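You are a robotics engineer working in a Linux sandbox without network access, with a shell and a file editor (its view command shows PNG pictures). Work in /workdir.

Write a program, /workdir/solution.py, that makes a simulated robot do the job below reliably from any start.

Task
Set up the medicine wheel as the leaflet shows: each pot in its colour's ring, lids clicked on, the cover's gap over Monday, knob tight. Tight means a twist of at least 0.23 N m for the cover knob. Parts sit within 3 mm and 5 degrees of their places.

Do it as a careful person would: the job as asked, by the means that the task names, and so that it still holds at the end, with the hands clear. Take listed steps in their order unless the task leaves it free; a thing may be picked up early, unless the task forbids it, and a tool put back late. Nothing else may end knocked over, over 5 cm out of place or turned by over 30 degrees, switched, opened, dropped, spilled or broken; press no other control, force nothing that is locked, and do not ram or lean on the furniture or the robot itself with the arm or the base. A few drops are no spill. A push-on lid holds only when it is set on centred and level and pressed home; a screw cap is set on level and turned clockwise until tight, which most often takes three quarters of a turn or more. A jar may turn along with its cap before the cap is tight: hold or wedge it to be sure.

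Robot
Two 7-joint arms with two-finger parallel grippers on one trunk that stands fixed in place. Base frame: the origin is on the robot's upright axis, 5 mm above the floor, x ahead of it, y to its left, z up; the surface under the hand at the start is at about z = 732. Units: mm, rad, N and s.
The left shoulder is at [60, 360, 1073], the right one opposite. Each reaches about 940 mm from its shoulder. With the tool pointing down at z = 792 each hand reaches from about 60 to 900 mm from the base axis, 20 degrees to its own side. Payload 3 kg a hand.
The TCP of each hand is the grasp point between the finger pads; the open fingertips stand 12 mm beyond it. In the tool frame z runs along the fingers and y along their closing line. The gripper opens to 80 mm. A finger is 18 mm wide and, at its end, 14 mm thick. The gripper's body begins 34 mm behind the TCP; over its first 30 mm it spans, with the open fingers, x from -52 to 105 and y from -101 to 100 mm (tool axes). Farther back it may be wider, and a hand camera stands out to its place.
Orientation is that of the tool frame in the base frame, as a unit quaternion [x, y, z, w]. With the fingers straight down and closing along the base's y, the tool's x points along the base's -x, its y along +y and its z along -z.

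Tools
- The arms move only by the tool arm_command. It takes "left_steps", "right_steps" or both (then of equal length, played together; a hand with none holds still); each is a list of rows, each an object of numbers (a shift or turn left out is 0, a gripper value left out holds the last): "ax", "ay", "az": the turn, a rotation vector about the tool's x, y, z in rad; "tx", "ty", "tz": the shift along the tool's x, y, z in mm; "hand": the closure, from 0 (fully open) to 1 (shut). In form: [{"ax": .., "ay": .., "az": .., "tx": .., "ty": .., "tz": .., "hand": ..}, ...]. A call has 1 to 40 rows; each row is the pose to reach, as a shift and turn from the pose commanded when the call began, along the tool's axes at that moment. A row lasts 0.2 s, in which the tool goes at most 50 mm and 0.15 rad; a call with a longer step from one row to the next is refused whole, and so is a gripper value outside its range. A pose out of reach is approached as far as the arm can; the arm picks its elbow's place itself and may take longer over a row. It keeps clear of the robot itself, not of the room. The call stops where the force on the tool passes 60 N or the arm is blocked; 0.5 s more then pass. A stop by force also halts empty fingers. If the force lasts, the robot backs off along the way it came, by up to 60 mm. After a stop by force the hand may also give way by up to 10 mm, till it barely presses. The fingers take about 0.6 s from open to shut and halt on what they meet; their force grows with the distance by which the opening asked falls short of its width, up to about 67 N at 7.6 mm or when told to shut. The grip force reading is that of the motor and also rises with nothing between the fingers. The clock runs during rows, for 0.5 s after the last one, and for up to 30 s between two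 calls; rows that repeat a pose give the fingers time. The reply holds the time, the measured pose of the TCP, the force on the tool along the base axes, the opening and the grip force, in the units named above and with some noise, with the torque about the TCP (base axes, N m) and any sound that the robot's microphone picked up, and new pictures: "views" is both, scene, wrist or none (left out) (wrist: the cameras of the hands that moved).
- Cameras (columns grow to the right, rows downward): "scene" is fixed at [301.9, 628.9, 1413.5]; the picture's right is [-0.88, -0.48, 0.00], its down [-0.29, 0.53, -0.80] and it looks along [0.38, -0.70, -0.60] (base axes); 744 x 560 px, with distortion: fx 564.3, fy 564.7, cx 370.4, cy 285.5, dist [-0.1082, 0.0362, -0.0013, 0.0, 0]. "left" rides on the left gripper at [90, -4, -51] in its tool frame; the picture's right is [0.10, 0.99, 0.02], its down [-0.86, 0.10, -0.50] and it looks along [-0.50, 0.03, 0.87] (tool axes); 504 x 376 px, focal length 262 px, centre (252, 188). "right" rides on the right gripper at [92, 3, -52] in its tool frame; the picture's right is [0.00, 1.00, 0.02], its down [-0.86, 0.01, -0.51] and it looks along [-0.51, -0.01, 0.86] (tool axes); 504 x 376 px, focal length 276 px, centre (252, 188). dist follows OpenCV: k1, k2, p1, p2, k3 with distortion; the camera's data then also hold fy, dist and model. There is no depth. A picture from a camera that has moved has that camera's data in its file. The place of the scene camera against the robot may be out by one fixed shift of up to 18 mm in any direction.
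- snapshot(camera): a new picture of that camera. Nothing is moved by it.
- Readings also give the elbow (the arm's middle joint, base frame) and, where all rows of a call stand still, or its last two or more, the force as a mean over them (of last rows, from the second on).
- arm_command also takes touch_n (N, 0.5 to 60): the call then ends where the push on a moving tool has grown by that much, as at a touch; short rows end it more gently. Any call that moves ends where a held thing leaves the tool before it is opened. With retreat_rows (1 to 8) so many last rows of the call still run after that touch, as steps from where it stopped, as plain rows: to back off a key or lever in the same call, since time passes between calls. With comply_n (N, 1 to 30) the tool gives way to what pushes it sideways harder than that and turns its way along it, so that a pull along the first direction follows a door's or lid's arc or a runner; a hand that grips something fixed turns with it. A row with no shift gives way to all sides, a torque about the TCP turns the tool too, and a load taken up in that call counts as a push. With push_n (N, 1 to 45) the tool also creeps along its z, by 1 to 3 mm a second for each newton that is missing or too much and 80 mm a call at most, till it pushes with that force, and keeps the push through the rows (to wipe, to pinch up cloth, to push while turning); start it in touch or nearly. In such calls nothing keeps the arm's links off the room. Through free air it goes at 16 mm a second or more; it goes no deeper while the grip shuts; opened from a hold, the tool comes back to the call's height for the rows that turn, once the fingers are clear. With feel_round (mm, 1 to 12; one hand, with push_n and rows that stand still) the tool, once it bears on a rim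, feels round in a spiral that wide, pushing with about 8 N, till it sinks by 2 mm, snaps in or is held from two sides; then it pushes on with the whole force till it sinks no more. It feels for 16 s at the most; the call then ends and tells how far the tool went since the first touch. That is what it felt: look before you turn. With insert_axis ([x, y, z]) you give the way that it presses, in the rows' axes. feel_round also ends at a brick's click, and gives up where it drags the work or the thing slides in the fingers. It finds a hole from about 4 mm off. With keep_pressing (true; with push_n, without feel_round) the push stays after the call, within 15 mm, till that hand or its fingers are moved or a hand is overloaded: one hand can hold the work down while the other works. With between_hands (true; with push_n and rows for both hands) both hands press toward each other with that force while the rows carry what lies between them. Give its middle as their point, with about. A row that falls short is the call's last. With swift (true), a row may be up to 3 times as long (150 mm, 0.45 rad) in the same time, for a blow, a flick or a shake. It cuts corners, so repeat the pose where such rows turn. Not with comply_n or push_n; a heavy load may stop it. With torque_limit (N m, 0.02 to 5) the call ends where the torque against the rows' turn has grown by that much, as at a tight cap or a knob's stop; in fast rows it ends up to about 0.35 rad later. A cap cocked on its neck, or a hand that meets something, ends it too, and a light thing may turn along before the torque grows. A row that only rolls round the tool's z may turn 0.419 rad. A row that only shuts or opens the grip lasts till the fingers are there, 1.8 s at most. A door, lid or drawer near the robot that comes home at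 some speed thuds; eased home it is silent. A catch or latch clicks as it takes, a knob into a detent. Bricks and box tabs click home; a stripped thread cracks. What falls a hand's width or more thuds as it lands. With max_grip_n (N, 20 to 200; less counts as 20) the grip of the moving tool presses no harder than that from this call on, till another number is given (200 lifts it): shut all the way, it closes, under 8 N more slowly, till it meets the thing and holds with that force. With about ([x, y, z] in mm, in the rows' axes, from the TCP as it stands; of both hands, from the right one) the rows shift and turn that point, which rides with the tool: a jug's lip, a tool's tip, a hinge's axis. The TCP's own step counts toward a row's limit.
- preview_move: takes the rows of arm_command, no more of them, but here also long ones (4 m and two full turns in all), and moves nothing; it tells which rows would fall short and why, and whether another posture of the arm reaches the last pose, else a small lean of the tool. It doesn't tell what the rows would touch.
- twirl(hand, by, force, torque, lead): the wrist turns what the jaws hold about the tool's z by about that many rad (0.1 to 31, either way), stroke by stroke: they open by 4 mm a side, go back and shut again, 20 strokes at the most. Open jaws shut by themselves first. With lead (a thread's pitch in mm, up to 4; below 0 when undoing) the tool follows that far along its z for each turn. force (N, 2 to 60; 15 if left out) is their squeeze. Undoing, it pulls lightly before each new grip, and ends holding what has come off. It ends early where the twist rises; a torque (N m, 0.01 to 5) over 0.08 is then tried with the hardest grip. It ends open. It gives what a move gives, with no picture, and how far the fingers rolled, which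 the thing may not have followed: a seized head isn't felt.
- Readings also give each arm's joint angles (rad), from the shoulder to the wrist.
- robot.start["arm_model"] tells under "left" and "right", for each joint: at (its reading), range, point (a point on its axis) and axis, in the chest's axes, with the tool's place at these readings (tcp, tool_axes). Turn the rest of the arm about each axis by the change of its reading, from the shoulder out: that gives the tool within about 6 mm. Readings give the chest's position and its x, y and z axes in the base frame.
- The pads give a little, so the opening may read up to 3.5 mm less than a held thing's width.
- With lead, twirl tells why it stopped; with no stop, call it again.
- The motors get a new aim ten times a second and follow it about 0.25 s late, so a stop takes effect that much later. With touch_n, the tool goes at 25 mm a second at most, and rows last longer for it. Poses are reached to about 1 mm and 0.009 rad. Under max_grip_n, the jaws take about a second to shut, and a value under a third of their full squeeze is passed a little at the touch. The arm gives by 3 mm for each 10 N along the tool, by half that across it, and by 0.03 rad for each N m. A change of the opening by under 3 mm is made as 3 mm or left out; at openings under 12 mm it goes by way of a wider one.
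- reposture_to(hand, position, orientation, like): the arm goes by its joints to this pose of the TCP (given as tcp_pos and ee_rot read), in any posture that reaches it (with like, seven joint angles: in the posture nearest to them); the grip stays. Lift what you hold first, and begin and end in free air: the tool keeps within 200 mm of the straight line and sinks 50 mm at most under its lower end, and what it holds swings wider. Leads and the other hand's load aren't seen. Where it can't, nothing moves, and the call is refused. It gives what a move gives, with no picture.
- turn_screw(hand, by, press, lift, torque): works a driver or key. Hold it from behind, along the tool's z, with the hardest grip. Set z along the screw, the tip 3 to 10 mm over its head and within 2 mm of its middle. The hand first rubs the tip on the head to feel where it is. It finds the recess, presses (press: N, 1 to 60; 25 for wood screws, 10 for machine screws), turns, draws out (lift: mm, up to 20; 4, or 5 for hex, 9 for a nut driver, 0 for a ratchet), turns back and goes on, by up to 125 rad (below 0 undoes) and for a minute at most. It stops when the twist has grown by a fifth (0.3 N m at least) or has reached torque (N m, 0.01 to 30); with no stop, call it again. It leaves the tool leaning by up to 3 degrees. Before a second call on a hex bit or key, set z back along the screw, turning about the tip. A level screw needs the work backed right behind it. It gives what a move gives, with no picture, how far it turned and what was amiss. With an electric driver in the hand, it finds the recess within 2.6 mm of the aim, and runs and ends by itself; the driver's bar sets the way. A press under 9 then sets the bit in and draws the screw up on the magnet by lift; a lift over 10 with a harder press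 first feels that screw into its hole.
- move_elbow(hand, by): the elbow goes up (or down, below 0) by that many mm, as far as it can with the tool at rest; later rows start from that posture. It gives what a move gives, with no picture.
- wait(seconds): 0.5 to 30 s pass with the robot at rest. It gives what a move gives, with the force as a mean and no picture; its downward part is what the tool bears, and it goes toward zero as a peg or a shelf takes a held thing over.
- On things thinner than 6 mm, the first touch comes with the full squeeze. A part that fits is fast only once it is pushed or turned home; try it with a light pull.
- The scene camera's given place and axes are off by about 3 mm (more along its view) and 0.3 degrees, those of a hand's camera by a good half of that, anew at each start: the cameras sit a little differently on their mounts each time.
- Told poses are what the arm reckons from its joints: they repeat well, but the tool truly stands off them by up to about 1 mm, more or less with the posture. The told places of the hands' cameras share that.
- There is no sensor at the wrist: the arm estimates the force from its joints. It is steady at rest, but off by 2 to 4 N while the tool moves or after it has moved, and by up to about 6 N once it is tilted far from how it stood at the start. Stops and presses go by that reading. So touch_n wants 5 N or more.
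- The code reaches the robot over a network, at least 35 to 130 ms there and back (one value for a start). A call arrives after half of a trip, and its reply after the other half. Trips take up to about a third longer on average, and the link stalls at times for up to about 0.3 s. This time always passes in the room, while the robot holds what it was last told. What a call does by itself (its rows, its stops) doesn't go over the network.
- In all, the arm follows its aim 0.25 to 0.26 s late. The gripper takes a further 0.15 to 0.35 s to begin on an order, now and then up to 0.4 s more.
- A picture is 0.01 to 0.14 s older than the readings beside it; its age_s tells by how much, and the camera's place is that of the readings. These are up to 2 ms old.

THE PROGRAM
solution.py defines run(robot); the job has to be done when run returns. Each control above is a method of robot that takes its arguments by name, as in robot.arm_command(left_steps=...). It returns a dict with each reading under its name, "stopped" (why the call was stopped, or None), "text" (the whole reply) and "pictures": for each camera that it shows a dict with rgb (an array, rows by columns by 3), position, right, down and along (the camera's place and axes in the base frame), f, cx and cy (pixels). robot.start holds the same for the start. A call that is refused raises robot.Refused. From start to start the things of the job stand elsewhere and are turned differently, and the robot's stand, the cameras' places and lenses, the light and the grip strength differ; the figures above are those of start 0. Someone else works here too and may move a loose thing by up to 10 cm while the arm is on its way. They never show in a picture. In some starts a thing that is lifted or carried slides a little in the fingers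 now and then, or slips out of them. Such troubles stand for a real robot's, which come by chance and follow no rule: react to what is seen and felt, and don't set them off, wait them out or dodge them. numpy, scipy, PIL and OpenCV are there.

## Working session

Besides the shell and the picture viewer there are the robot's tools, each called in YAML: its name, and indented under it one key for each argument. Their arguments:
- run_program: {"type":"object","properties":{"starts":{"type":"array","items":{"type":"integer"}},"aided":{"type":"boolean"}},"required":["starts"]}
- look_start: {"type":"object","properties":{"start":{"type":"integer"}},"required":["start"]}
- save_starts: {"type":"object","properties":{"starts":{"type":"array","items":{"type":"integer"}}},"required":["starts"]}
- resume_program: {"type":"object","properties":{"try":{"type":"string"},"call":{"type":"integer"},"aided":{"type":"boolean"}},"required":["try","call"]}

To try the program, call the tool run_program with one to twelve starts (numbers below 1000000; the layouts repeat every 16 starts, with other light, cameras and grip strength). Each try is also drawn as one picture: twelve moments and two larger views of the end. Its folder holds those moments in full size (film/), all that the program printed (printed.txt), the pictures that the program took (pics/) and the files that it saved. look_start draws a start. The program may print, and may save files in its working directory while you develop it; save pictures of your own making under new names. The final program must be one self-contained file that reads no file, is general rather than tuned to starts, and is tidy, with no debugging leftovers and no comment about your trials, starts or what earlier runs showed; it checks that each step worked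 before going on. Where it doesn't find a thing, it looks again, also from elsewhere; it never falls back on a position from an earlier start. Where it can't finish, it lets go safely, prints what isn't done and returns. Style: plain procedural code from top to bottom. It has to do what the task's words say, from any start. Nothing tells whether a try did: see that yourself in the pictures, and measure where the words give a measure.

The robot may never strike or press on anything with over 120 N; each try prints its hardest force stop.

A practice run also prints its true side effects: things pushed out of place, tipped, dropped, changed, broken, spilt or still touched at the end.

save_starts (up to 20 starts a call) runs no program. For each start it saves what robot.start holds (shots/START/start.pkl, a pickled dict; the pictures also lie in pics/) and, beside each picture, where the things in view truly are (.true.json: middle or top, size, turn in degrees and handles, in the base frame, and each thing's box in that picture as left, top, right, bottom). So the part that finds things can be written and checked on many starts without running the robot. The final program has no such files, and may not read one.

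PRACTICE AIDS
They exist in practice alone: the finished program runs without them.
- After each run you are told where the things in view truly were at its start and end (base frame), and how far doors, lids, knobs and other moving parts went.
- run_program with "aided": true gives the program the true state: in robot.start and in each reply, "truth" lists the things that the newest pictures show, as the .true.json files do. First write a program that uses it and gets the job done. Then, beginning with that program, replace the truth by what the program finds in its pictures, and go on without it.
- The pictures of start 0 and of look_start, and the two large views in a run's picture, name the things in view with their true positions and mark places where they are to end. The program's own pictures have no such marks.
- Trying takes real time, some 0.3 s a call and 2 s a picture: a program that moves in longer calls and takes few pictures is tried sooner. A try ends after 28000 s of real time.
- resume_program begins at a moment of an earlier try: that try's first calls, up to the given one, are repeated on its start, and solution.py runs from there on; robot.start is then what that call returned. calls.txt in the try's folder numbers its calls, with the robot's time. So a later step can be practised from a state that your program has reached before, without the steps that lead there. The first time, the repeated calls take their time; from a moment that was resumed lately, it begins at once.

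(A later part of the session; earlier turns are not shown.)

```bash
cd /workdir; cat dev/src/a_head.py dev/src/b_vision.py
```

```text
"""Set up the medicine wheel: pots, lids, sleeve, cover, washer and knob, in the leaflet's order.

Lengths are in mm and angles in degrees, in the robot's base frame unless said otherwise.
"""
import itertools
import re

import cv2
import numpy as np
from scipy import ndimage
from scipy.optimize import least_squares, linear_sum_assignment
from scipy.spatial.distance import cdist
from scipy.spatial.transform import Rotation

# The rings run clockwise from Monday, which is red.
DAYS = ['red', 'orange', 'yellow', 'green', 'blue', 'purple', 'pink']
HUE = dict(red=358, orange=23, yellow=48, green=126, blue=225, purple=268, pink=334, cover=181, washer=43)

# The kit's proportions as (radius, height). Its scale in width and in height is measured on the spot.
SHAPE = dict(wheel=(104.4, 13.3), ring=(21.2, 23.8), post=(4.0, 90.6), lid=(19.6, 11.3), sleeve=(13.7, 41.0),
             cover=(84.3, 3.0), hub=(16.7, 17.0), washer=(12.6, 7.8), knob=(17.7, 18.0),
             **{day: (16.75, 34.0) for day in DAYS})
RING_CIRCLE = 61.6
HALF_GAP = 25.3
PITCH = 1.25
# Height of a part's foot over the table where it first meets its seat, and where it comes to rest.
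SEAT = dict(lid=(47.3, 41.5), sleeve=(90.6, 13.3), cover=(90.6, 54.3), washer=(90.6, 71.3), knob=(90.6, 86.6),
            **{day: (23.8, 13.3) for day in DAYS})
# Height of the fingertips over the foot of a part that they hold.
TIPS = dict(lid=2.0, sleeve=28.0, cover=5.5, washer=1.2, knob=2.0, **{day: 17.0 for day in DAYS})

# Boxes (least and most x, y and z in the tool's frame) round one half of the hand; a finger's y counts from its pad.
FINGER = [(-9, 9, 0, 14, 2, 12), (-9, 9, 0, 15, -8, 2), (-10.5, 10.5, 0, 21, -20, -8), (-10.5, 10.5, 0, 27, -34, -20)]
BODY = [(-19, 19, 0, 102, -60, -34), (-32, 32, 0, 104, -100, -60), (-53, -19, 0, 32, -100, -44), (32, 70, 0, 25, -100, -55),
        (70, 115, 0, 35, -90, -36), (-85, 85, 0, 55, -140, -100), (-62, 62, 0, 62, -270, -140)]

SIDE = dict(left=1, right=-1)
TILTS = (0, 8, -8, 16, -16, 24, -24, 32, -32, -40, -46)
TILT_RANGE = (-64, 28)
REACH = 713.0
RISKY = 20.0
STATIONS = [(450, -145, 0), (580, -260, 0), (610, -30, 0), (580, 200, 0), (450, 85, 0), (320, 200, -8), (310, -30, -8),
            (320, -260, -8)]
UP = np.array([0.0, 0.0, 1.0])
LIGHT = np.full(3, 1 / 3)

# What is known so far of the robot and of the things on the table.
world = {}


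# ---------------------------------------------------------------- geometry

def heading(angle):
    """Level unit vectors at these angles from the x axis."""
    angle = np.radians(angle)
    return np.stack([np.cos(angle), np.sin(angle), 0 * angle], -1)


def bearing(vector):
    return np.degrees(np.arctan2(vector[1], vector[0]))


def wrapped(angle):
    return (angle + 180) % 360 - 180


def apart(a, b):
    """Level distance between points."""
    return np.linalg.norm((np.asarray(a) - b)[..., :2], axis=-1)


def unit(vectors):
    return vectors / (np.linalg.norm(vectors, axis=-1, keepdims=True) + 1e-9)


def rotation(yaw, pitch=0.0):
    return Rotation.from_euler('ZY', [yaw, pitch], degrees=True).as_matrix()


def size(kind):
    """Radius and height of a part of this kit."""
    return SHAPE[kind] * world['scale']


def on_table(point):
    return np.array([point[0], point[1], world['table']])


def ring_offsets():
    return RING_CIRCLE * heading(-np.arange(7) * 360 / 7)


# ---------------------------------------------------------------- pictures

def make_view(picture, hand, tcp, tool, gap):
    """A hand camera's picture, balanced so that the table's grey is 100, with the fingers masked out."""
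    rgb = cv2.GaussianBlur(picture['rgb'].astype(np.float32), (0, 0), 0.7)
    coarse = cv2.blur(rgb, (5, 5))[::4, ::4].reshape(-1, 3) + 1
    tint = np.log(coarse[:, [0, 2]] / coarse[:, [1]])
    counts = ndimage.gaussian_filter(np.histogram2d(*tint.T, bins=50, range=[[-0.25, 0.25]] * 2)[0], 1)
    off_grey = np.linalg.norm(tint + 0.245 - np.array(np.unravel_index(counts.argmax(), counts.shape)) / 100, axis=1)
    grey = coarse[off_grey < off_grey.min() + 0.04]
    rgb *= 100 / np.median(grey) * grey.mean() / grey.mean(0)
    u, _, v = np.linalg.svd([picture['right'], picture['down'], picture['along']])
    view = dict(hand=hand, tcp=tcp, tool=tool, rgb=rgb, hsv=cv2.cvtColor(rgb, cv2.COLOR_RGB2HSV), axes=u @ v,
                eye=np.array(picture['position'], float), f=picture['f'],
                centre=np.array([picture['cx'] - 0.5, picture['cy']]), free=np.zeros(rgb.shape[:2], np.uint8))
    view['free'][3:-3, 3:-3] = 1
    for side in (1, -1):
        finger = [(x, side * (gap / 2 + y), z) for x in (-11.5, 12)
                  for y, z in ((-1, 14), (17, 14), (30, -18), (32, -45), (-1, -45))]
        mask_out(view, tcp + np.array(finger) @ tool.T)
    return view


def camera(view, mount=None):
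    """Place and axes of a view's camera, corrected for how it sits on its bracket."""
    mount = world['mount'][view['hand']] if mount is None else mount
    twist = Rotation.from_rotvec(view['tool'] @ mount[3:], degrees=True).as_matrix()
    return view['eye'] + view['tool'] @ mount[:3], view['axes'] @ twist.T


def project(view, points, mount=None):
    eye, axes = camera(view, mount)
    local = (points - eye) @ axes.T
    return local[..., :2] / np.maximum(local[..., 2:], 1) * view['f'] + view['centre']


def on_level(view, pixel, z):
    """Where the ray through a pixel meets the level z."""
    eye, axes = camera(view)
    ray = np.append((pixel - view['centre']) / view['f'], 1) @ axes
    return eye + ray * (z - eye[2]) / min(ray[2], -0.05)


def sample(image, pixels):
    """Values of an image at a two-dimensional array of pixels, 0 outside it."""
    return cv2.remap(image, pixels.astype(np.float32), None, cv2.INTER_LINEAR)


def mask_out(view, points):
    cv2.fillConvexPoly(view['free'], cv2.convexHull(project(view, points).astype(np.int32)), 0)


def blobs(view, kind):
    """Centre and area of each patch that has the colour of this kind of part."""
    hue, saturation, value = cv2.split(view['hsv'])
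    if kind in HUE:
        masks = [(abs(wrapped(hue - HUE[kind])) < width) & (saturation > 0.2) for width in (12, 22)]
    elif kind == 'lid':
        masks = [(value > level) & (saturation < 0.2) for level in (85, 100, 118, 140, 165)]
    else:
        masks = [(value < level) & (saturation < 0.4) for level in (36, 44, 54, 66, 80)]
    found = []
    for mask in masks:
        _, _, stats, centres = cv2.connectedComponentsWithStats(mask * view['free'])
        found += [(centre, area) for centre, (_, _, width, height, area) in zip(centres[1:], stats[1:])
                  if area > max(40, 0.25 * width * height)]
    return found


# ---------------------------------------------------------------- fitting outlines to pictures
# An outline has a row of nine numbers for each point: its place, the edge's direction there, and the
# colour that grows toward the edge's left.

def tint(kind):
    if kind not in HUE:
        return LIGHT if kind == 'lid' else -LIGHT
    return np.cos(np.radians(HUE[kind] - np.array([0, 120, 240]))) * 0.82


def edge(points, directions, colour):
    return np.hstack(np.broadcast_arrays(points, directions, colour))


def arc(radius, z, colour, first=0.0, last=360.0, count=32, at=0.0):
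    angles = first + (last - first) * (np.arange(count) + 0.5) / count
    return edge(at + radius * heading(angles) + z * UP, heading(angles + 90), colour)


def line(start, end, colour, count):
    return edge(np.linspace(start, end, count + 2)[1:-1], (end - start) / np.linalg.norm(end - start), colour)


def silhouette(eye, radius, bottom, top, colour, at=0.0):
    """Outline of an upright cylinder seen from the eye."""
    near = bearing(eye - at)
    half = np.degrees(np.arccos(radius / max(apart(eye, at), 1.02 * radius)))
    left, right = at + radius * heading(near - half), at + radius * heading(near + half)
    count = int((top - bottom) / 5)
    return np.vstack([arc(radius, top, colour, near + half, near + 360 - half, 18, at),
                      arc(radius, bottom, colour, near - half, near + half, 12, at),
                      line(left + top * UP, left + bottom * UP, colour, count),
                      line(right + bottom * UP, right + top * UP, colour, count)])


def wheel_outline(eye):
    """Outline of the plate, its rings and the parts on it, less the edges that those parts hide."""
    seated = {(part['kind'], part['day']): part for part in world['parts'] if part['seated']}
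    edges = [arc(SHAPE['wheel'][0], 11.6, LIGHT, count=120)]
    blocks = [(0.0, 4.5, 90.0)] + [(0.0, 14.5, 55.0)] * (('sleeve', None) in seated)
    for day, at in zip(DAYS, ring_offsets()):
        edges.append(silhouette(eye, SHAPE['ring'][0], 14.2, SHAPE['ring'][1], tint(day), at))
        if ('lid', day) in seated:
            edges.append(arc(19.7, 51.3, LIGHT, at=at))
            blocks.append((at, 20.5, 51.0))
        elif (day, day) in seated:
            edges.append(arc(16.7, 47.3, tint(day), at=at))
            blocks.append((at, 18.0, 47.0))
        else:
            edges.append(arc(17.45, 22.6, -tint(day), bearing(eye - at) - 70, bearing(eye - at) + 70, 12, at))
    edges = np.vstack(edges)
    ray = eye - edges[:, :3]
    for at, radius, top in blocks:
        nearest = ((at - edges[:, :3]) * ray)[:, :2].sum(1) / apart(ray, 0) ** 2
        share = np.minimum(np.maximum(nearest, 0), (top - edges[:, 2]) / ray[:, 2])
        edges[(share >= 0) & (apart(edges[:, :3] + share[:, None] * ray, at) < radius), 6:] = 0
    if cover := seated.get(('cover', None)):
        radius, level = SHAPE['cover'][0], SEAT['cover'][1] + SHAPE['cover'][1] / 2
        through = (edges[:, :3] + ray * (level - edges[:, 2:3]) / ray[:, 2:]) @ rotation(cover['yaw'])
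        edges[(apart(through, 0) < radius + 2) & (abs(bearing(through.T)) > HALF_GAP - 2), 6:] = 0
        gap = cover['yaw'] + HALF_GAP + 4, cover['yaw'] + 356 - HALF_GAP
        edges = np.vstack([edges, arc(radius, level, tint('cover'), *gap, 80)])
    return edges


def outline(kind, eye):
    """Outline of a part of nominal size in its own frame. The cover's gap and Monday lie along x."""
    (radius, height), colour = SHAPE[kind], tint(kind)
    if kind == 'wheel':
        return wheel_outline(eye)
    if kind == 'lid' and np.linalg.norm(eye) > 160:
        return arc(radius, height - 0.3, colour)
    if kind == 'cover':
        return np.vstack([arc(radius, height / 2, colour, HALF_GAP, 360 - HALF_GAP, 60),
                          line(30 * heading(HALF_GAP) + UP * 1.5, radius * heading(HALF_GAP) + UP * 1.5, colour, 16),
                          line(radius * heading(-HALF_GAP) + UP * 1.5, 30 * heading(-HALF_GAP) + UP * 1.5, colour, 16),
                          arc(4.4, SHAPE['hub'][1] - 0.5, -LIGHT, count=16)])
    edges = silhouette(eye, radius, 1.0 if kind in DAYS else 0.4, 13.0 if kind == 'knob' else height - 0.4, colour)
    if kind in ('sleeve', 'washer', 'hub'):
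        return np.vstack([edges, arc(4.4, height - 0.5, -LIGHT, count=12)])
    return edges


def drawn(view, kind, place, turn, mount=None, width=None):
    """A part's outline in a view: pixels, inward normals and colours."""
    frame = turn * (world['scale'][[0, 0, 1]] if width is None else [width, width, world['scale'][1]])
    edges = outline(kind, np.linalg.solve(frame, camera(view, mount)[0] - place))
    points = place + edges[:, :3] @ frame.T
    pixels, ahead = project(view, np.stack([points, points + 0.05 * edges[:, 3:6] @ frame.T]), mount)
    normals = (ahead - pixels)[:, ::-1] * [1, -1]
    return pixels, normals / (np.linalg.norm(normals, axis=1, keepdims=True) + 1e-9), edges[:, 6:]


def edge_offsets(view, pixels, normals, colours, reach):
    """For each outline point: how far off the picture's edge lies, whether there is one, whether it is in view."""
    steps = np.arange(-reach - 2.5, reach + 2.6, 0.5)
    profile = (sample(view['rgb'], pixels[:, None] + normals[:, None] * steps[:, None]) * colours[:, None]).sum(2)
    slope = 2 * ndimage.gaussian_filter1d(profile, 1.0, order=1)[:, 3:-3]
    steps = steps[3:-3]
    best = 1 + np.argmax((slope * np.exp(-0.3 * (steps / reach) ** 2))[:, 1:-1], axis=1)
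    before, peak, after = (slope[np.arange(len(best)), best + k] for k in (-1, 0, 1))
    offsets = steps[best] + np.clip(0.25 * (after - before) / (abs(2 * peak - before - after) + 1e-6), -0.5, 0.5)
    shown = (sample(view['free'], pixels[None])[0] > 0) & colours.any(1)
    return offsets, shown & (peak > 2) & (peak >= np.maximum(before, after)), shown


def fit(views, draw, start, spread, reaches):
    """Adjust the numbers in start, each known to about its spread, till draw(numbers, view) lies on the edges."""
    numbers, pull = np.array(start, float), np.diag(1 / np.square(spread))
    for reach in reaches:
        slopes, misses = [], []
        for view in views:
            pixels, normals, colours = draw(numbers, view)
            offsets, found, _ = edge_offsets(view, pixels, normals, colours, reach)
            nudged = [draw(numbers + nudge, view)[0] for nudge in np.eye(len(numbers)) / 1000]
            slopes.append(1000 * ((nudged - pixels) * normals).sum(2).T[found])
            misses.append(offsets[found])
        slopes, misses, change = np.vstack(slopes), np.concatenate(misses), 0 * numbers
        for width in (2.0, 1.0, 0.6, 0.4, 0.4):
            weighted = slopes.T / (1 + ((misses - slopes @ change) / (width * reach)) ** 2) ** 2
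            change = np.linalg.solve(weighted @ slopes + pull, weighted @ misses + pull @ (start - numbers))
        numbers += change
    return numbers


def support(view, kind, place, turn, least=0.6):
    """The share of a part's outline that the picture bears out; NaN where too little of it is in view."""
    pixels, normals, colours = drawn(view, kind, place, turn)
    slack = 1.0 + 0.5 * view['f'] / np.linalg.norm(place - view['eye'])
    offsets, found, shown = edge_offsets(view, pixels, normals, colours, 2 * slack)
    return (found & (abs(offsets) < slack)).sum() / shown.sum() if shown.mean() > least else np.nan


def fit_part(views, kind, place, yaw, reaches, rise=0.01):
    """Place and yaw of a part that stands near the given ones; its height is known to about rise."""
    numbers = fit(views, lambda n, view: drawn(view, kind, n[:3], rotation(n[3])), [*place, yaw],
                  [20, 20, rise, 20], reaches)
    return numbers[:3], numbers[3]


# ---------------------------------------------------------------- finding things

def ring_pattern(view, z):
    """Pixels of the rings, by their number, where a view shows at least five in the wheel's pattern."""
    spots = [(k, centre, complex(*on_level(view, centre, z)[:2])) for k, day in enumerate(DAYS)
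             for centre, _ in blobs(view, day)]
    ring, places = np.array([s[0] for s in spots]), np.array([s[2] for s in spots])
    unit = np.exp(-2j * np.pi * ring / 7)
    best, best_score = {}, 0
    for i, j in itertools.combinations(range(len(spots)), 2):
< truncated lines 312-334 >
...7, 1]
        numbers = least_squares(misses, start, args=[pair]).x
        agreeing = [s for s in sightings if abs(misses(numbers, [s])).mean() < 2.5]
        if apart(view['eye'], pair[1][0]['eye']) > 100 and 0.75 < numbers[4] < 1.3 and len(agreeing) > max(len(best), 1):
            best, wheel = agreeing, least_squares(misses, numbers, args=[agreeing], loss='soft_l1').x
    if best:
        views = [view for view, _ in best]
        wheel = fit(views, lambda n, view: drawn(view, 'wheel', n[:3], rotation(n[3]), width=n[4]), wheel,
                    [10, 10, 10, 10, 0.1], (4, 3, 2))
        world.update(wheel=wheel[:3], monday=wheel[3], table=wheel[2], scale=np.array([wheel[4], 1.0]),
                     overview=(views, wheel[[0, 1, 3]]))
    return bool(best)


def search_wheel(view):
    """Rough place and turn of the wheel near where it last stood, from its plate's rim and its rings' colours."""
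    def shade(points):
        pixels = project(view, points)
        return np.where(sample(view['free'], pixels)[..., None] > 0, sample(view['rgb'], pixels), np.nan)

    places = world['wheel'] + np.mgrid[-130:131:3, -130:131:3, 0:1].reshape(3, -1).T
    inside, outside = (shade(places[:, None] + (size('wheel')[0] + off) * heading(np.arange(0, 360, 5.0)) + 12 * UP)
                       for off in (-3, 3))
    place = places[np.nansum(np.clip(inside.min(2) - outside.min(2), -25, 25), 1).argmax()]
    turns, circle = np.arange(0, 360, 2.0), 19 * heading(np.arange(0, 360, 15.0)) + 21 * UP
    match = sum(np.nansum(shade(place + world['scale'][0] * (RING_CIRCLE * heading(turns - k * 360 / 7)[:, None] + circle))
                          @ tint(day), 1) for k, day in enumerate(DAYS))
    return place, turns[match.argmax()]


def track_wheel(view):
    """Bring the wheel's place up to date from a close view. Returns whether the view shows it."""
    place, turn = world['wheel'], world['monday']
    for reaches in ((5, 3, 2, 1.5), (12, 8, 5, 3, 2, 1.5)):
        place, turn = fit_part([view], 'wheel', on_table(place), turn, reaches, 0.2)
        share = support(view, 'wheel', place, rotation(turn), 0.1)
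        trace('wheel', place, turn, share)
        if share > (0.3 if apart(place, world['wheel']) < 2 else 0.52):
            world.update(wheel=place, monday=turn)
            return True
        place, turn = search_wheel(view)
    return False


def gap_bearing(view, place):
    """The direction in which a cover at this place shows least of its colour."""
    angles = np.arange(0, 360, 3.0)
    pixels = project(view, place + size('cover')[0] * np.array([0.55, 0.7, 0.85])[:, None, None] * heading(angles))
    colour = sample(view['rgb'], pixels) @ tint('cover')
    shown = sample(view['free'], pixels) > 0
    colour = np.where(shown, colour > 0.4 * np.percentile(colour, 90), 0.6).mean(0)
    return angles[ndimage.gaussian_filter1d(colour, 5, mode='wrap').argmin()]


def hue_at(view, kind, place):
    """Hue and saturation of a part's rim."""
    radius, height = size(kind)
    pixels = project(view, place + 0.8 * radius * heading(np.arange(0, 360, 10.0)) + 0.85 * height * UP)
    colour = np.median(sample(view['rgb'], pixels[None]), axis=1, keepdims=True)
    return cv2.cvtColor(colour, cv2.COLOR_RGB2HSV)[0, 0, :2]


def sight(views, kind):
    """All that could be an upright part of this kind on the table, the likeliest first."""
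    radius, height = size(kind)
    rim = radius * heading(np.arange(0, 360, 20.0))
    body = np.vstack([rim + height * UP, rim + height * UP * (kind == 'lid')])
    guesses = []
    for view in views:
        for centre, area in blobs(view, kind):
            place = on_level(view, centre, world['table'] + body[:, 2].mean()) - body.mean(0)
            filled = area / (1 + cv2.contourArea(cv2.convexHull(project(view, place + body).astype(np.float32))))
            if 0.5 < filled < 1.6 and size('wheel')[0] < apart(place, world['wheel']) < 900:
                guesses.append((abs(filled - 1), place, gap_bearing(view, place) if kind == 'cover' else 0.0))
    tried, found = [], []
    for _, place, yaw in sorted(guesses, key=lambda guess: guess[0]):
        if any(apart(place, other) < 0.4 * min(radius, 20) for other in tried):
            continue
        tried.append(place)
        showing = [view for view in views if support(view, kind, place, rotation(yaw)) >= 0]
        showing = sorted(showing, key=lambda view: np.linalg.norm(view['eye'] - place))[:4]
        if showing:
            reach = max(4, 0.25 * radius * showing[0]['f'] / np.linalg.norm(showing[0]['eye'] - place))
            place, yaw = fit_part(showing, kind, place, yaw, np.geomspace(reach, 3, 4 if kind == 'cover' else 2))
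            places = [fit_part([view], kind, place, yaw, (3, 2))[0] for view in showing]
            shares = np.nan_to_num([support(view, kind, own, rotation(yaw), 0.4) * (apart(own, place) < 7)
                                    for view, own in zip(showing, places)])
            hue, saturation = hue_at(showing[shares.argmax()], kind, places[shares.argmax()])
            if (saturation > 0.2 and abs(wrapped(hue - HUE[kind])) < 20) if kind in HUE else saturation < 0.25:
                score = np.sort(shares)[-3:].sum() / min(3, max(len(shares), min(2, len(views))))
                found.append(dict(kind=kind, place=place, yaw=yaw, hue=hue, score=score, views=showing,
                                  seated=False, fallen=False, day=None))
    return sorted((part for part in found if part['score'] > 0.62), key=lambda part: -part['score'])


def find_parts(views):
    """Find the parts that stand on the table. Returns the kinds of those that are missing."""
    wanted, things = DAYS + ['lid'] * 7 + ['sleeve', 'cover', 'washer', 'knob'], []
    for thing in sorted((thing for kind in set(wanted) for thing in sight(views, kind)), key=lambda t: -t['score']):
        if all(apart(thing['place'], other['place']) > 20 for other in things):
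            things.append(thing)
    doubt = np.full((len(wanted), len(things)), 9.0)
    for (i, kind), (j, thing) in itertools.product(enumerate(wanted), enumerate(things)):
        if kind in DAYS and thing['kind'] in DAYS and abs(wrapped(thing['hue'] - HUE[kind])) < 20:
            doubt[i, j] = 1 - thing['score'] + (wrapped(thing['hue'] - HUE[kind]) / 40) ** 2
        elif kind == thing['kind']:
            doubt[i, j] = 1 - thing['score']
    chosen = {i: j for i, j in zip(*linear_sum_assignment(doubt)) if doubt[i, j] < 9}
    world['parts'] = [dict(things[j], kind=wanted[i]) for i, j in chosen.items()]
    return [kind for i, kind in enumerate(wanted) if i not in chosen]


def track_part(view, part):
    """Bring a loose part's place up to date from a close view. Returns whether the view shows it."""
    kind, others = part['kind'], [other for other in world['parts'] if other is not part and not other['seated']]
    place, yaw = fit_part([view], kind, on_table(part['place']), part['yaw'], (9, 6, 3, 2, 1.5))
    share = support(view, kind, place, rotation(yaw), 0.3)
    trace('part', kind, place, yaw, share)
    if not share > 0.6:
        things = [thing for thing in sight([view], kind) if apart(thing['place'], part['place']) < 200
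                  and all(apart(thing['place'], other['place']) > 20 for other in others)]
        if not things:
            return False
        place, yaw = things[0]['place'], things[0]['yaw']
    part.update(place=place, yaw=yaw)
    return True


def own_colour(view, kind):
    """A picture that is 1 where a view has a colour that this kind of part may show, and 0 elsewhere."""
    hue, saturation, value = cv2.split(view['hsv'])
    if kind in HUE:
        fitting = (abs(wrapped(hue - HUE[kind])) < 18) & (saturation > 0.2)
    else:
        fitting = (value > 60) & (saturation < 0.2) if kind == 'lid' else (value < 75) & (saturation < 0.4)
    return np.float32(fitting * view['free'])


def likeness(view, colour, kind, centres, axes, blur):
    """How well a view bears out the edges of parts with these centres and axes, give or take blur."""
    radius, height = size(kind) * [1, 0.8 if kind == 'knob' else 0.97]
    ray = unit(camera(view)[0] - centres)[:, None]
    facing = axes[:, None] * np.sign((axes[:, None] * ray).sum(2, keepdims=True))
    side = unit(np.cross(facing, ray))
    cos, sin, _ = heading(np.r_[10:360:20, 190:360:20, 0, 0, 180, 180]).T[..., None]
    levels = height * np.r_[[0.5] * 18, [-0.5] * 9, [-0.2, 0.2] * 2][:, None]
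    points = centres[:, None] + levels * facing + radius * (cos * side + sin * np.cross(facing, side))
    outward = blur * unit(cos * side * (facing * ray).sum(2, keepdims=True) + sin * np.cross(ray, side))
    inner, outer = project(view, points - outward), project(view, points + outward)
    inside, outside = sample(view['rgb'], inner), sample(view['rgb'], outer)
    contrast = np.tanh(20 * abs(inside - outside).sum(2) / ((inside + outside).sum(2) + 60))
    return (contrast * sample(colour, inner) * sample(view['free'], outer)).mean(1) / (0.86 if kind == 'cover' else 1)


def search_part(views, kind, near, reach, taken):
    """Centre, axis and score of the best match for a part that lies any way up, away from the places that are taken."""
    def scores(centres, axes, blur):
        shares = np.sort([likeness(view, colour, kind, centres, axes, blur) for view, colour in zip(views, colours)], axis=0)
        lowest = centres[:, 2] - abs(axes[:, 2]) * height / 2 - apart(axes, 0) * radius
        possible = (lowest > world['table'] - 3) & (cdist(centres, taken).min(1) > 11)
        return (0.9 * shares[1:].mean(0) + 0.1 * shares[0]) * possible

    (radius, height), random = size(kind), np.random.default_rng(0)
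    colours = [own_colour(view, kind) for view in views]
    centres = random.uniform([-reach, -reach, 0], [reach, reach, 100], (1200, 1000, 3)) + on_table(near)
    shown = sum(sample(colour, project(view, centres)) for view, colour in zip(views, colours))
    shown *= (centres[..., 2] < world['table'] + 30) | (apart(centres, world['wheel']) < 130) | (reach < 50)
    centres = centres[shown > shown.max() - 1.5][:200000 if reach > 50 else 30000]
    axes = unit(random.normal(size=centres.shape) + 1000 * UP * (random.random((len(centres), 1)) < 0.15))
    best = np.concatenate([scores(centres[k:k + 5000], axes[k:k + 5000], 4) for k in range(0, len(centres), 5000)])
    pixel = np.mean([np.linalg.norm(view['eye'] - near) / view['f'] for view in views])
    for keep, blur, rounds in ((2000, 3, 12), (300, 2, 30), (40, 1.3 * pixel, 120)):
        chosen = np.argsort(-best)[:keep]
        centres, axes = centres[chosen], axes[chosen]
        best = scores(centres, axes, blur)
        for step in blur * np.geomspace(0.6, 0.15, rounds):
            moved, turned = random.normal(centres, step), unit(random.normal(axes, 1.5 * step / radius))
            score = scores(moved, turned, blur)
            better = score > best
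            centres[better], axes[better], best[better] = moved[better], turned[better], score[better]
    return centres[best.argmax()], axes[best.argmax()], best.max()


def top_way(views, kind, centre, axis):
    """The axis, turned so that it points to the part's top. Pots are hollow at the top, lids and the knob at the foot."""
    (radius, height), votes = size(kind), 0.0
    if kind not in (*DAYS, 'lid', 'knob'):
        return axis if axis[2] > 0 else -axis
    circle = radius * heading(np.arange(0, 360, 15.0)) @ rotation(bearing(axis), np.degrees(np.arccos(axis[2]))).T
    rings = np.multiply.outer([0.1, 0.4, 0.5] if kind == 'knob' else [0.7, 0.87, 0.93], circle)
    for view in views:
        facing = unit(view['eye'] - centre) @ axis
        pixels = project(view, centre + np.sign(facing) * height / 2 * axis + rings)
        shade = sample(view['hsv'], pixels)[..., 2] + 1
        if abs(facing) > 0.2 and sample(view['free'], pixels).mean() > 0.8:
            votes += facing * np.clip(0.87 - np.median(shade[0] / shade[1:].max(0)), -0.1, 0.15)
    return axis if (votes > 0) == (kind in DAYS) else -axis


def solid_points(view, *beside):
    """Points on the edges that a view shows, ranged by matching them in views from a little to its sides."""
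    def detail(shot):
        grey = np.log(shot['rgb'].min(2) + 20)
        return grey - cv2.GaussianBlur(grey, (0, 0), 3)

    eye, axes = camera(view)
    picture, others = detail(view), [detail(other) for other in beside]
    pixels = np.indices(picture.shape[::-1]).T
    rays = np.dstack([(pixels - view['centre']) / view['f'], np.ones(picture.shape)]) @ axes
    corners = [0, 0, -1, -1], [0, -1, 0, -1]
    nearness = np.arange(1 / 1800, 1 / 100, 1 / (60 * view['f']))
    costs = np.zeros((len(nearness), *picture.shape), np.float32)
    for cost, near in zip(costs, nearness):
        for other, image in zip(beside, others):
            warp = cv2.getPerspectiveTransform(np.float32(project(other, eye + rays[corners] / near)),
                                               np.float32(pixels[corners]))
            image = cv2.warpPerspective(image * other['free'], warp, picture.shape[::-1])
            cost += cv2.blur((picture - image) ** 2 + 1e-5, (9, 9)) / cv2.blur(picture ** 2 + image ** 2 + 1e-5, (9, 9))
    best = 1 + costs[1:-1].argmin(0)
    before, least, after = (np.take_along_axis(costs, best[None] + k, 0)[0] for k in (-1, 0, 1))
    costs[abs(np.arange(len(nearness))[:, None, None] - best) < 4] = 2
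    level = best + 0.5 * (before - after) / (before + after - 2 * least + 1e-6)
    sure = (least < 0.3) & (costs.min(0) > 2 * least + 0.15) & (cv2.erode(view['free'], np.ones((9, 9))) > 0)
    sure &= cv2.morphologyEx(best.astype(np.uint8), cv2.MORPH_GRADIENT, np.ones((3, 3))) < 3
    _, patch, stats, _ = cv2.connectedComponentsWithStats(sure.astype(np.uint8))
    sure &= (stats[patch, cv2.CC_STAT_AREA] > 120) & (abs(picture) > 0.02)
    return eye + rays[sure] / np.interp(level[sure], np.arange(len(nearness)), nearness)[:, None]


def map_obstacles(points):
    """Upright columns (x, y, top, radius), with a margin, that stand for everything but the kit."""
    points = points[(points[:, 2] > world['table'] + 20) & (points[:, 0] > 180) & (apart(points, 0) < 1300)]
    for kind, place in [('wheel', world['wheel'])] + [(part['kind'], part['place']) for part in world['parts']]:
        top = size(dict(wheel='post', cover='hub').get(kind, kind))[1]
        points = points[(apart(points, place) > size(kind)[0] + 28) | (points[:, 2] > world['table'] + top + 30)]
    points = points[np.argsort(-points[:, 2])]
    _, cell, counts = np.unique(points[:, :2] // 10, axis=0, return_inverse=True, return_counts=True)
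    fifth_highest = (np.cumsum(counts) - counts + 4)[counts > 10]
    tops = points[np.argsort(cell.ravel(), kind='stable')[fifth_highest]]
    height = tops[:, 2] - world['table']
    world['obstacles'] = np.column_stack([tops[:, :2], tops[:, 2] + 0.05 * height, 2 + 0.08 * height])
```

```bash
cd /workdir; cat dev/src/c_plan.py dev/src/d_motion.py dev/src/z_debug.py
```

```text
# ---------------------------------------------------------------- planning
# A pose is x, y, z, yaw and tilt. At yaw 0 the camera is on the robot's side of the hand. The tilt is about
# the fingers' closing line, so they can hold an upright part at any tilt.

def tool_axes(pose):
    return rotation(pose[3], 180 - pose[4])


def at_height(pose, z):
    return np.array([pose[0], pose[1], z, pose[3], pose[4]])


def shoulder(hand):
    return np.array([60.0, 360.0 * SIDE[hand], 1073.0])


def tip_drop(tilt):
    """How far the lowest corner of the fingertips lies under the TCP."""
    return 12.1 * np.cos(np.radians(tilt)) + 9 * abs(np.sin(np.radians(tilt)))


def body_drop(tilt):
    """How far the lowest corner of the hand's body lies under the TCP."""
    cos, sin, _ = heading(tilt)
    return max(z * cos + x * sin for *ends, _, _, _, z in BODY for x in ends)


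def handle(kind):
    """The piece of a part that the fingers hold."""
    return 'hub' if kind == 'cover' else kind


def grip_width(kind):
    return 2 * size(handle(kind))[0]


def seat_place(day, height):
    """A point over a day's ring or, for no day, on the post's axis, at this nominal height."""
    offset = ring_offsets()[DAYS.index(day)] if day else np.zeros(3)
    return world['wheel'] + rotation(world['monday']) @ (offset + height * UP) * world['scale'][[0, 0, 1]]


def whereabouts(part):
    return seat_place(part['day'], SEAT[part['kind']][1]) if part['seated'] else part['place']


def columns():
    """All that stands on the table, as upright columns (x, y, top, radius)."""
    things = [('wheel', world['wheel']), ('post', world['wheel'])] + [('ring', seat_place(day, 0)) for day in DAYS]
    for part in world['parts']:
        if not any(world[hand]['load'] is part for hand in SIDE):
            things += [(kind, whereabouts(part)) for kind in {part['kind'], handle(part['kind'])}]
    return np.vstack([[[*(place + size(kind)[1] * UP), size(kind)[0]] for kind, place in things], world['obstacles']])


def wrist_places(hand, poses):
    tilt = np.radians(poses[:, 4:])
    along = np.sin(tilt) * heading(poses[:, 3]) - np.cos(tilt) * UP
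    back = shoulder(hand) - poses[:, :3]
    back -= (back * along).sum(1, keepdims=True) * along
    return poses[:, :3] - 207 * along + 88 * back / np.linalg.norm(back, axis=1, keepdims=True)


def forearm(hand, poses):
    """Balls (centre for each pose, radius) that cover the wrist and the forearm, which bulges toward the trunk."""
    wrist = wrist_places(hand, poses)
    out = wrist - shoulder(hand)
    span = np.linalg.norm(out, axis=1, keepdims=True)
    rise = np.arccos(np.clip((span ** 2 + 393 ** 2 - 327 ** 2) / (786 * span), -1, 1)) - np.arcsin(out[:, 2:] / span) + 0.17
    back = np.sin(rise) * UP - np.cos(rise) * heading(bearing(out.T))
    inward = heading(bearing(out.T) - 90 * SIDE[hand])
    return [(wrist + along * back + aside * inward, radius) for along, aside, radius in
            ((0, 0, 62), (0, 75, 60), (100, 85, 45), (200, 15, 68), (280, 0, 68), (360, 0, 75))]


def clearance(hand, poses, opening, things, load=()):
    """For poses of one tilt: the least distance of hand, forearm and load (radius, depth) from the columns.

    The forearm's distance counts for less, since the arm picks its elbow's place itself.
    """
    things = things[apart(things[:, None, :3], poses[:, :3]).min(1) - things[:, 3] < np.where(
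        things[:, 2] > poses[:, 2].min() + 100, 600, 190)]
    dx, dy, top = (things[:, :3] - poses[:, None, :3]).transpose(2, 0, 1)
    cos, sin, _ = heading(poses[:, 3:4]).transpose(2, 0, 1)
    ahead, aside = dx * cos + dy * sin, abs(dy * cos - dx * sin)
    cos, sin, _ = heading(poses[0, 4])
    across, along = -ahead * cos - top * sin, ahead * sin - top * cos - things[:, 3] * abs(sin)
    least, gaps = np.full(len(poses), 50.0), []
    for x0, x1, y0, y1, z0, z1 in np.vstack([FINGER + opening / 2 * np.array([0, 0, 1, 1, 0, 0]), BODY]):
        corners = np.array(list(itertools.product((x0, x1), (y0, y1), (z0, z1)))) @ rotation(0, 180 - poses[0, 4]).T
        low, high = corners.min(0), corners.max(0)
        level = np.hypot(ahead - np.clip(ahead, low[0], high[0]), aside - np.clip(aside, y0, y1))
        under = (across - x1 if sin > 0 else x0 - across) - things[:, 3] * cos
        gaps.append(np.max([level - things[:, 3], low[2] - top, along - z1, under], axis=0))
        if z1 < 0:
            least = np.minimum(least, poses[:, 2] + low[2] - world['table'])
    for centre, radius in forearm(hand, poses):
        level = apart(things[:, :3], centre[:, None]) - things[:, 3]
        gaps.append((np.hypot(np.maximum(level, 0), np.maximum(centre[:, 2:] - things[:, 2], 0)) - radius) / 5)
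    if load:
        gaps.append(np.maximum(np.hypot(dx, dy) - load[0] - things[:, 3], -load[1] - top))
    return np.minimum(least, np.min(gaps, axis=(0, 2), initial=50))


def stances(hand, tips, tilt, opening, yaws=np.arange(0, 360, 4.0)):
    """Poses with the fingertips at this point, one for each yaw, and what each costs in risk and awkwardness."""
    outward = bearing(tips - shoulder(hand))
    twist = wrapped(SIDE[hand] * (yaws - outward) + 50) - 50
    poses = np.array([[*(tips + tip_drop(tilt) * UP), outward + SIDE[hand] * turn, tilt] for turn in twist])
    span = np.linalg.norm(wrist_places(hand, poses) - shoulder(hand), axis=1)
    within = (span > 245) & (span < REACH) & (twist > -192) & (twist < 86)
    costs = np.full(len(poses), np.inf)
    if within.any():
        things = columns()
        room = clearance(hand, poses[within], opening, things[apart(things[:, :3], tips) > 8])
        costs[within] = 10 * np.exp(-room / 2) + np.exp(-room / 15)
    strain = np.exp((span - REACH + 7) / 8) + np.exp((-tilt * np.cos(np.radians(twist)) - 35) / 8)
    return poses, costs + 0.2 * (twist / 90) ** 2 + abs(tilt) / 10 + strain


def best_stance(hand, tips, opening, tilts=TILTS):
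    options = [stances(hand, tips, tilt, opening) for tilt in tilts]
    poses, costs = np.vstack([poses for poses, _ in options]), np.concatenate([costs for _, costs in options])
    costs += abs(poses[:, 3:] - world[hand]['pose'][3:]).sum(1) / 100
    return poses[costs.argmin()], costs.min()


def ways_to_hold(kind, foot, spare, turn=0.0):
    """For each hand and tilt, the stances round a part that stands at foot, with the fingers this much too wide."""
    tips = foot + TIPS[kind] * world['scale'][1] * UP
    return {(hand, tilt): stances(hand, tips, tilt, grip_width(kind) + spare, turn + np.arange(0, 360, 4.0))
            for hand in SIDE for tilt in TILTS}


def best_transfer(part, takes, puts, keep_turn):
    """The cheapest pair of stances for taking a part and putting it down, with one hand at one tilt."""
    plans = []
    for (hand, tilt), (take_poses, take_costs) in takes.items():
        put_poses, put_costs = puts[hand, tilt]
        costs = take_costs[:, None] + put_costs + abs(take_poses[:, 3:4] - put_poses[:, 3]) / 300
        costs += 8 * keep_turn * (1 - np.eye(len(costs))) + 0.5 * (hand != world['busy'])
        i, j = np.unravel_index(costs.argmin(), costs.shape)
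        plans.append(dict(part=part, hand=hand, take=take_poses[i], put=put_poses[j], cost=costs[i, j],
                          urgency=min(put_costs[j], 99) - min(take_costs[i], 99) + (hand == world['busy'])))
    return min(plans, key=lambda plan: plan['cost'])


def plan_righting(part):
    """Choose how to take a fallen part: across, so that a tilt of the hand turns it toward upright, or else by its ends.

    Returns the hand, its stance, the grip's width and the tilt at which the part would be upright.
    """
    kind, plans = part['kind'], []
    middle = part['place'] + size(kind)[1] / 2 * UP + 10 * part['axis'] * (kind == 'cover')
    tips = np.append(middle[:2], max(middle[2] - min(5, size(kind)[1] / 3), world['table'] + 1.5))
    yaws = bearing(part['axis']) + np.arange(0, 360, 5.0)
    for hand, tilt, by_ends in itertools.product(SIDE, TILTS, (False, True)):
        width = size(kind)[1] if by_ends else grip_width(kind)
        poses, risks = stances(hand, tips, tilt, width + 8, yaws)
        risks += 150 * abs((heading(yaws + 90) @ part['axis']) ** 2 - by_ends)
        for axis in [part['axis']] + [-part['axis']] * (kind in ('sleeve', 'washer')):
            upright = wrapped(tilt + 18 + np.degrees(np.arctan2(heading(yaws) @ axis, axis[2])) * (not by_ends)) - 18
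            undone = np.maximum(abs(upright - np.clip(upright, *TILT_RANGE)), 10 + 130 * by_ends)
            costs = risks + np.where(risks < RISKY, undone, 200)
            best = costs.argmin()
            plans.append((costs[best], hand, poses[best], width, upright[best]))
    cost, *plan = min(plans, key=lambda plan: plan[0])
    if cost > 200 + 5 * RISKY:
        raise RuntimeError(f'no hand can get at the fallen {label(part)} safely')
    return plan


def free_spot(radius, near):
    """A bare place among the parts' first places with room for this radius, by preference close to near."""
    spots = np.mgrid[330:900:15, -600:600:15, 0:1].reshape(3, -1).T + world['table'] * UP
    spots = spots[[cv2.pointPolygonTest(world['area'], tuple(spot[:2]), False) > 0 for spot in spots]]
    things = columns()
    room = (apart(things[:, :3], spots[:, None]) - things[:, 3] - 0.5 * (things[:, 2] - world['table'])).min(1)
    return spots[np.argmax(10 * np.minimum(room, radius + 30) - apart(spots, near))]


def plan_next(parts):
    """Choose the part to fit next, its day, the hand and the stances. Seats that are getting cramped come first.

    Where no hand can do the whole way, the plan has a spot within easy reach of both to leave the part on.
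    """
    kind = parts[0]['kind']
    lidded = [part['day'] for part in world['parts'] if part['kind'] == 'lid' and part['seated']]
    days = [day for day in DAYS if day not in lidded] if kind == 'lid' else \
        [part['kind'] if kind in DAYS else None for part in parts]
    takes = [(part, ways_to_hold(kind, part['place'], 8, part['yaw'])) for part in parts]
    plans = []
    for day in days:
        puts = ways_to_hold(kind, seat_place(day, SEAT[kind][1]), 5, world['monday'])
        plans.append(min((dict(best_transfer(part, ways, puts, kind == 'cover'), day=day) for part, ways in takes
                          if part['kind'] == day or kind not in DAYS), key=lambda plan: plan['cost']))
    if safe := [plan for plan in plans if plan['cost'] < RISKY]:
        return max(safe, key=lambda plan: plan['urgency'])
    direct = min(plans, key=lambda plan: plan['cost'])
    spot = free_spot(size(kind)[0], np.array([520, 0, 0]))
    ways = next(ways for part, ways in takes if part is direct['part'])
    relay = dict(best_transfer(direct['part'], ways, ways_to_hold(kind, spot, 8), False), spot=spot)
    plan = relay if relay['cost'] < direct['cost'] / 2 and not direct['part'].get('relayed') else direct
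    if plan['cost'] > 5 * RISKY:
        raise RuntimeError(f'no hand can get at the {label(plan["part"])} safely')
    return plan


# ---------------------------------------------------------------- moving the arms

def reading(hand, name):
    return np.array(world['reply'][f'{hand}_{name}'], float)


def measured(hand):
    return reading(hand, 'tcp_pos'), Rotation.from_quat(reading(hand, 'ee_rot')).as_matrix()


def command(**arguments):
    """Send rows to the arms. Returns why they ended early, or None."""
    reply = world['reply'] = world['robot'].arm_command(**arguments)
    world['clicked'] |= bool(re.search('heard:.*(snap|click)', reply['text']))
    return reply['stopped'] or ('out of reach' if 'out of reach' in reply['text'] else None)


def follow_reading(hand, share):
    """Rows count from the pose that the arm is told to hold: correct the record of it by a share of the reading."""
    arm, (tcp, tool) = world[hand], measured(hand)
    origin, axes = arm['pose'][:3], tool_axes(arm['pose'])
    twist = Rotation.from_rotvec(share * Rotation.from_matrix(axes.T @ tool).as_rotvec())
    arm['aim'] = origin + share * (tcp - origin), axes @ twist.as_matrix()
    if share == 1:
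        yaw = arm['pose'][3] + wrapped(bearing(tool[:, 1]) - 90 - arm['pose'][3])
        arm['pose'] = np.array([*tcp, yaw, bearing([-tool[2, 2], tool[:, 2] @ heading(yaw)])])


def in_steps(start, waypoints, step, turn):
    poses = [start]
    for goal in waypoints:
        way = goal - poses[-1]
        count = int(max(np.linalg.norm(way[:3]) / step, np.linalg.norm(way[3:]) / turn)) + 1
        poses += list(np.linspace(poses[-1], goal, count + 1)[1:])
    return poses


def rows(hand, poses):
    origin, axes = world[hand]['aim']
    numbers = [[*(pose[:3] - origin) @ axes, *Rotation.from_matrix(axes.T @ tool_axes(pose)).as_rotvec(),
                1 - world[hand]['opening'] / 80] for pose in poses]
    return [dict(zip(('tx', 'ty', 'tz', 'ax', 'ay', 'az', 'hand'), map(float, row))) for row in numbers]


def straighten(hand):
    """Take out the sideways lean that a stop may have left the hand with."""
    row = rows(hand, [world[hand]['pose']])[0]
    if count := int(np.linalg.norm([row['ax'], row['ay'], row['az']]) / 0.03):
        command(**{f'{hand}_steps': [{axis: row[axis] * (k + 1) / count for axis in ('ax', 'ay', 'az')} for k in range(count)]})
        follow_reading(hand, 1)


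def move_hands(routes, step=42.0, turn=7.5, contact=False, **options):
    """Lead each hand through its waypoints. Returns why the move was stopped, or None."""
    paths = {hand: in_steps(world[hand]['pose'], route, step, turn) for hand, route in routes.items()}
    length = max(map(len, paths.values()))
    for first in range(0, length - 1, 40):
        legs = {hand: (path + path[-1:] * (length - len(path)))[first:first + 41] for hand, path in paths.items()}
        stopped = command(**{f'{hand}_steps': rows(hand, leg[1:]) for hand, leg in legs.items()}, **options)
        for hand, leg in legs.items():
            tcp, tool = measured(hand)
            passed = np.array(in_steps(leg[0], leg[1:], 0.2, 0.1) if stopped else leg[-1:])
            miss = np.linalg.norm(passed[:, :3] - tcp, axis=1) + abs(wrapped(bearing(tool[:, 1]) - 90 - passed[:, 3]))
            world[hand]['pose'] = passed[miss.argmin()]
            if contact:
                follow_reading(hand, 'now the measured' in (stopped or '') or stopped == 'out of reach')
            else:
                follow_reading(hand, 1 if stopped or miss.min() > 8 else 0.4)
        if stopped:
            for hand in legs:
                straighten(hand)
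            return stopped
    return None


def move(hand, *waypoints, **options):
    return move_hands({hand: waypoints}, **options)


def lower(hand, z, step=2.0, force=7):
    """Go straight down to z or till the hand is borne. Returns the TCP's height."""
    move(hand, at_height(world[hand]['pose'], z), step=step, contact=True, touch_n=force)
    return reading(hand, 'tcp_pos')[2]


def grip(hand, opening, force=30):
    world[hand]['opening'] = float(np.clip(opening, 0, 80))
    command(**{f'{hand}_steps': [dict(hand=1 - world[hand]['opening'] / 80)]}, max_grip_n=force)
    return reading(hand, 'finger_gap')


def look(hand):
    picture = world['robot'].snapshot(camera=hand)['pictures'][hand]
    return make_view(picture, hand, *measured(hand), reading(hand, 'finger_gap'))


def load_extent(hand):
    """Radius of what the hand holds and how far it hangs under the TCP."""
    part = world[hand]['load']
    return (size(part['kind'])[0] + 3, np.linalg.norm(part['hold'][:3])) if part else (10, 15)


def cruising_height(hand):
    """The height at which the hand and its load pass over the wheel and all parts, wherever they stand."""
    return world['table'] + size('post')[1] + 14 + load_extent(hand)[1]


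def within_reach(hand, poses):
    """The poses, drawn toward the shoulder as far as the arm's length needs."""
    excess = np.linalg.norm(wrist_places(hand, poses) - shoulder(hand), axis=1, keepdims=True) - REACH
    inward = -1.2 * np.maximum(excess, 0) * heading(bearing((poses[:, :3] - shoulder(hand)).T))
    return np.column_stack([poses[:, :3] + inward, poses[:, 3:]])


def unwind(hand):
    """Where the shoulder has wound up, go high and take up a plain posture again."""
    arm = world[hand]
    if abs(reading(hand, 'joint angles')[[0, 2]]).max() > 1.75:
        move(hand, *within_reach(hand, at_height(arm['pose'], world['high'])[None]))
        arm['pose'] = np.array([650, 330 * SIDE[hand], world['high'], 0, 0])
        world['reply'] = world['robot'].reposture_to(hand=hand, position=arm['pose'][:3].tolist(), orientation=[0, 1, 0, 0],
                                                     like=[0, 0.3, 0, 1.6, 0, 1.2, 0])
        follow_reading(hand, 1)


def travel(hand, goal):
    """Go up, across at the lowest level that is clear, and down to the goal. Returns whether the hand got there."""
    if apart(goal, world[hand]['pose']) > 50:
        unwind(hand)
    start, things = world[hand]['pose'], columns()
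    for level in np.arange(cruising_height(hand), world['high'] + 30, 30):
        ends = at_height(start, max(level, start[2])), at_height(goal, max(level, goal[2]))
        path = within_reach(hand, np.array(in_steps(ends[0], ends[1:], 32, 7)))
        if all(clearance(hand, pose[None], world[hand]['opening'], things, load_extent(hand))[0] > 4 for pose in path):
            break
    return not move(hand, *path, goal)


def park(hand):
    rest = np.array([330, 480 * SIDE[hand], world['high'], 0, 0])
    if np.linalg.norm(world[hand]['pose'] - rest) > 10:
        travel(hand, rest)


def engage(hand):
    """Leave the table to this hand."""
    park('left' if hand == 'right' else 'right')
    world.update(busy=hand, table=world[hand].get('table', world['table']))




import pickle as _pk, time as _tm, os as _os
np.set_printoptions(precision=2, suppress=True, linewidth=250)
_LOG = open('log.txt', 'w')
_N = [0, 0]
def trace(*a):
    print(f"[{world['reply']['time_s']:.0f}s c{_N[0]} v{_N[1]}]", *[round(float(x), 2) if isinstance(x, (float, np.floating)) or (isinstance(x, np.ndarray) and x.ndim == 0) else x for x in a], file=_LOG, flush=True)
def _state():
    w = {k: v for k, v in world.items() if k not in ('robot', 'reply', 'parts', 'obstacles', 'left', 'right', 'overview')}
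    w['parts'] = [{k: v for k, v in p.items() if k not in ('views', 'view')} for p in world['parts']]
    for h in SIDE:
        w[h] = dict(world[h], load=next((q for p, q in zip(world['parts'], w['parts']) if p is world[h]['load']), None))
    return w
_CALLS = open('replies.txt', 'w')
class _Spy:
    def __init__(s, r): s.r = r; s.start = r.start; s.Refused = r.Refused
    def arm_command(s, **k):
        r = s.r.arm_command(**k); _N[0] += 1
        h = 'left' if 'left_steps' in k else 'right'
        extra = [l[:200] for l in r['text'].split('\n') if not l.startswith(('left_', 'right_', 'chest', 'time_s', 'truth', 'left joints', 'right joints'))]
        print(_N[0], r['time_s'], h, len(k[h + '_steps']), {a: b for a, b in k.items() if 'steps' not in a}, r[h + '_tcp_pos'], 'F', r[h + '_wrist_force'], 'T', r[h + '_ft_torque'], 'gap', r[h + '_finger_gap'], 'q', r[h + '_joint angles'], extra, file=_CALLS, flush=True)
        if r['stopped'] and 'as much as was asked' not in r['stopped']: trace('STOP', r['stopped'][:150])
        if any(l.startswith('heard') and 'snap' not in l for l in extra): trace('SOUND', extra)
        return r
    def reposture_to(s, **k):
        trace('UNWIND', reading(k['hand'], 'joint angles')); r = s.r.reposture_to(**k); _N[0] += 1
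        trace('UNWOUND', r[k['hand'] + '_joint angles'], r[k['hand'] + '_tcp_pos'], r[k['hand'] + '_finger_gap'], r['stopped'])
        return r
    def snapshot(s, camera):
        r = s.r.snapshot(camera=camera); _N[0] += 1; _N[1] += 1
        _pk.dump(((r['pictures'][camera], camera, *measured(camera), reading(camera, 'finger_gap')), _state(), r.get('truth')), open(f'v{_N[1]}.pkl', 'wb'))
        world['truth'] = r.get('truth')
        return r
_run = run
def run(robot):
    t0 = _tm.process_time()
    try:
        _run(_Spy(robot))
    finally:
        _pk.dump(world.get('obstacles'), open('obstacles.pkl', 'wb'))
        trace('END cpu', _tm.process_time() - t0)
```

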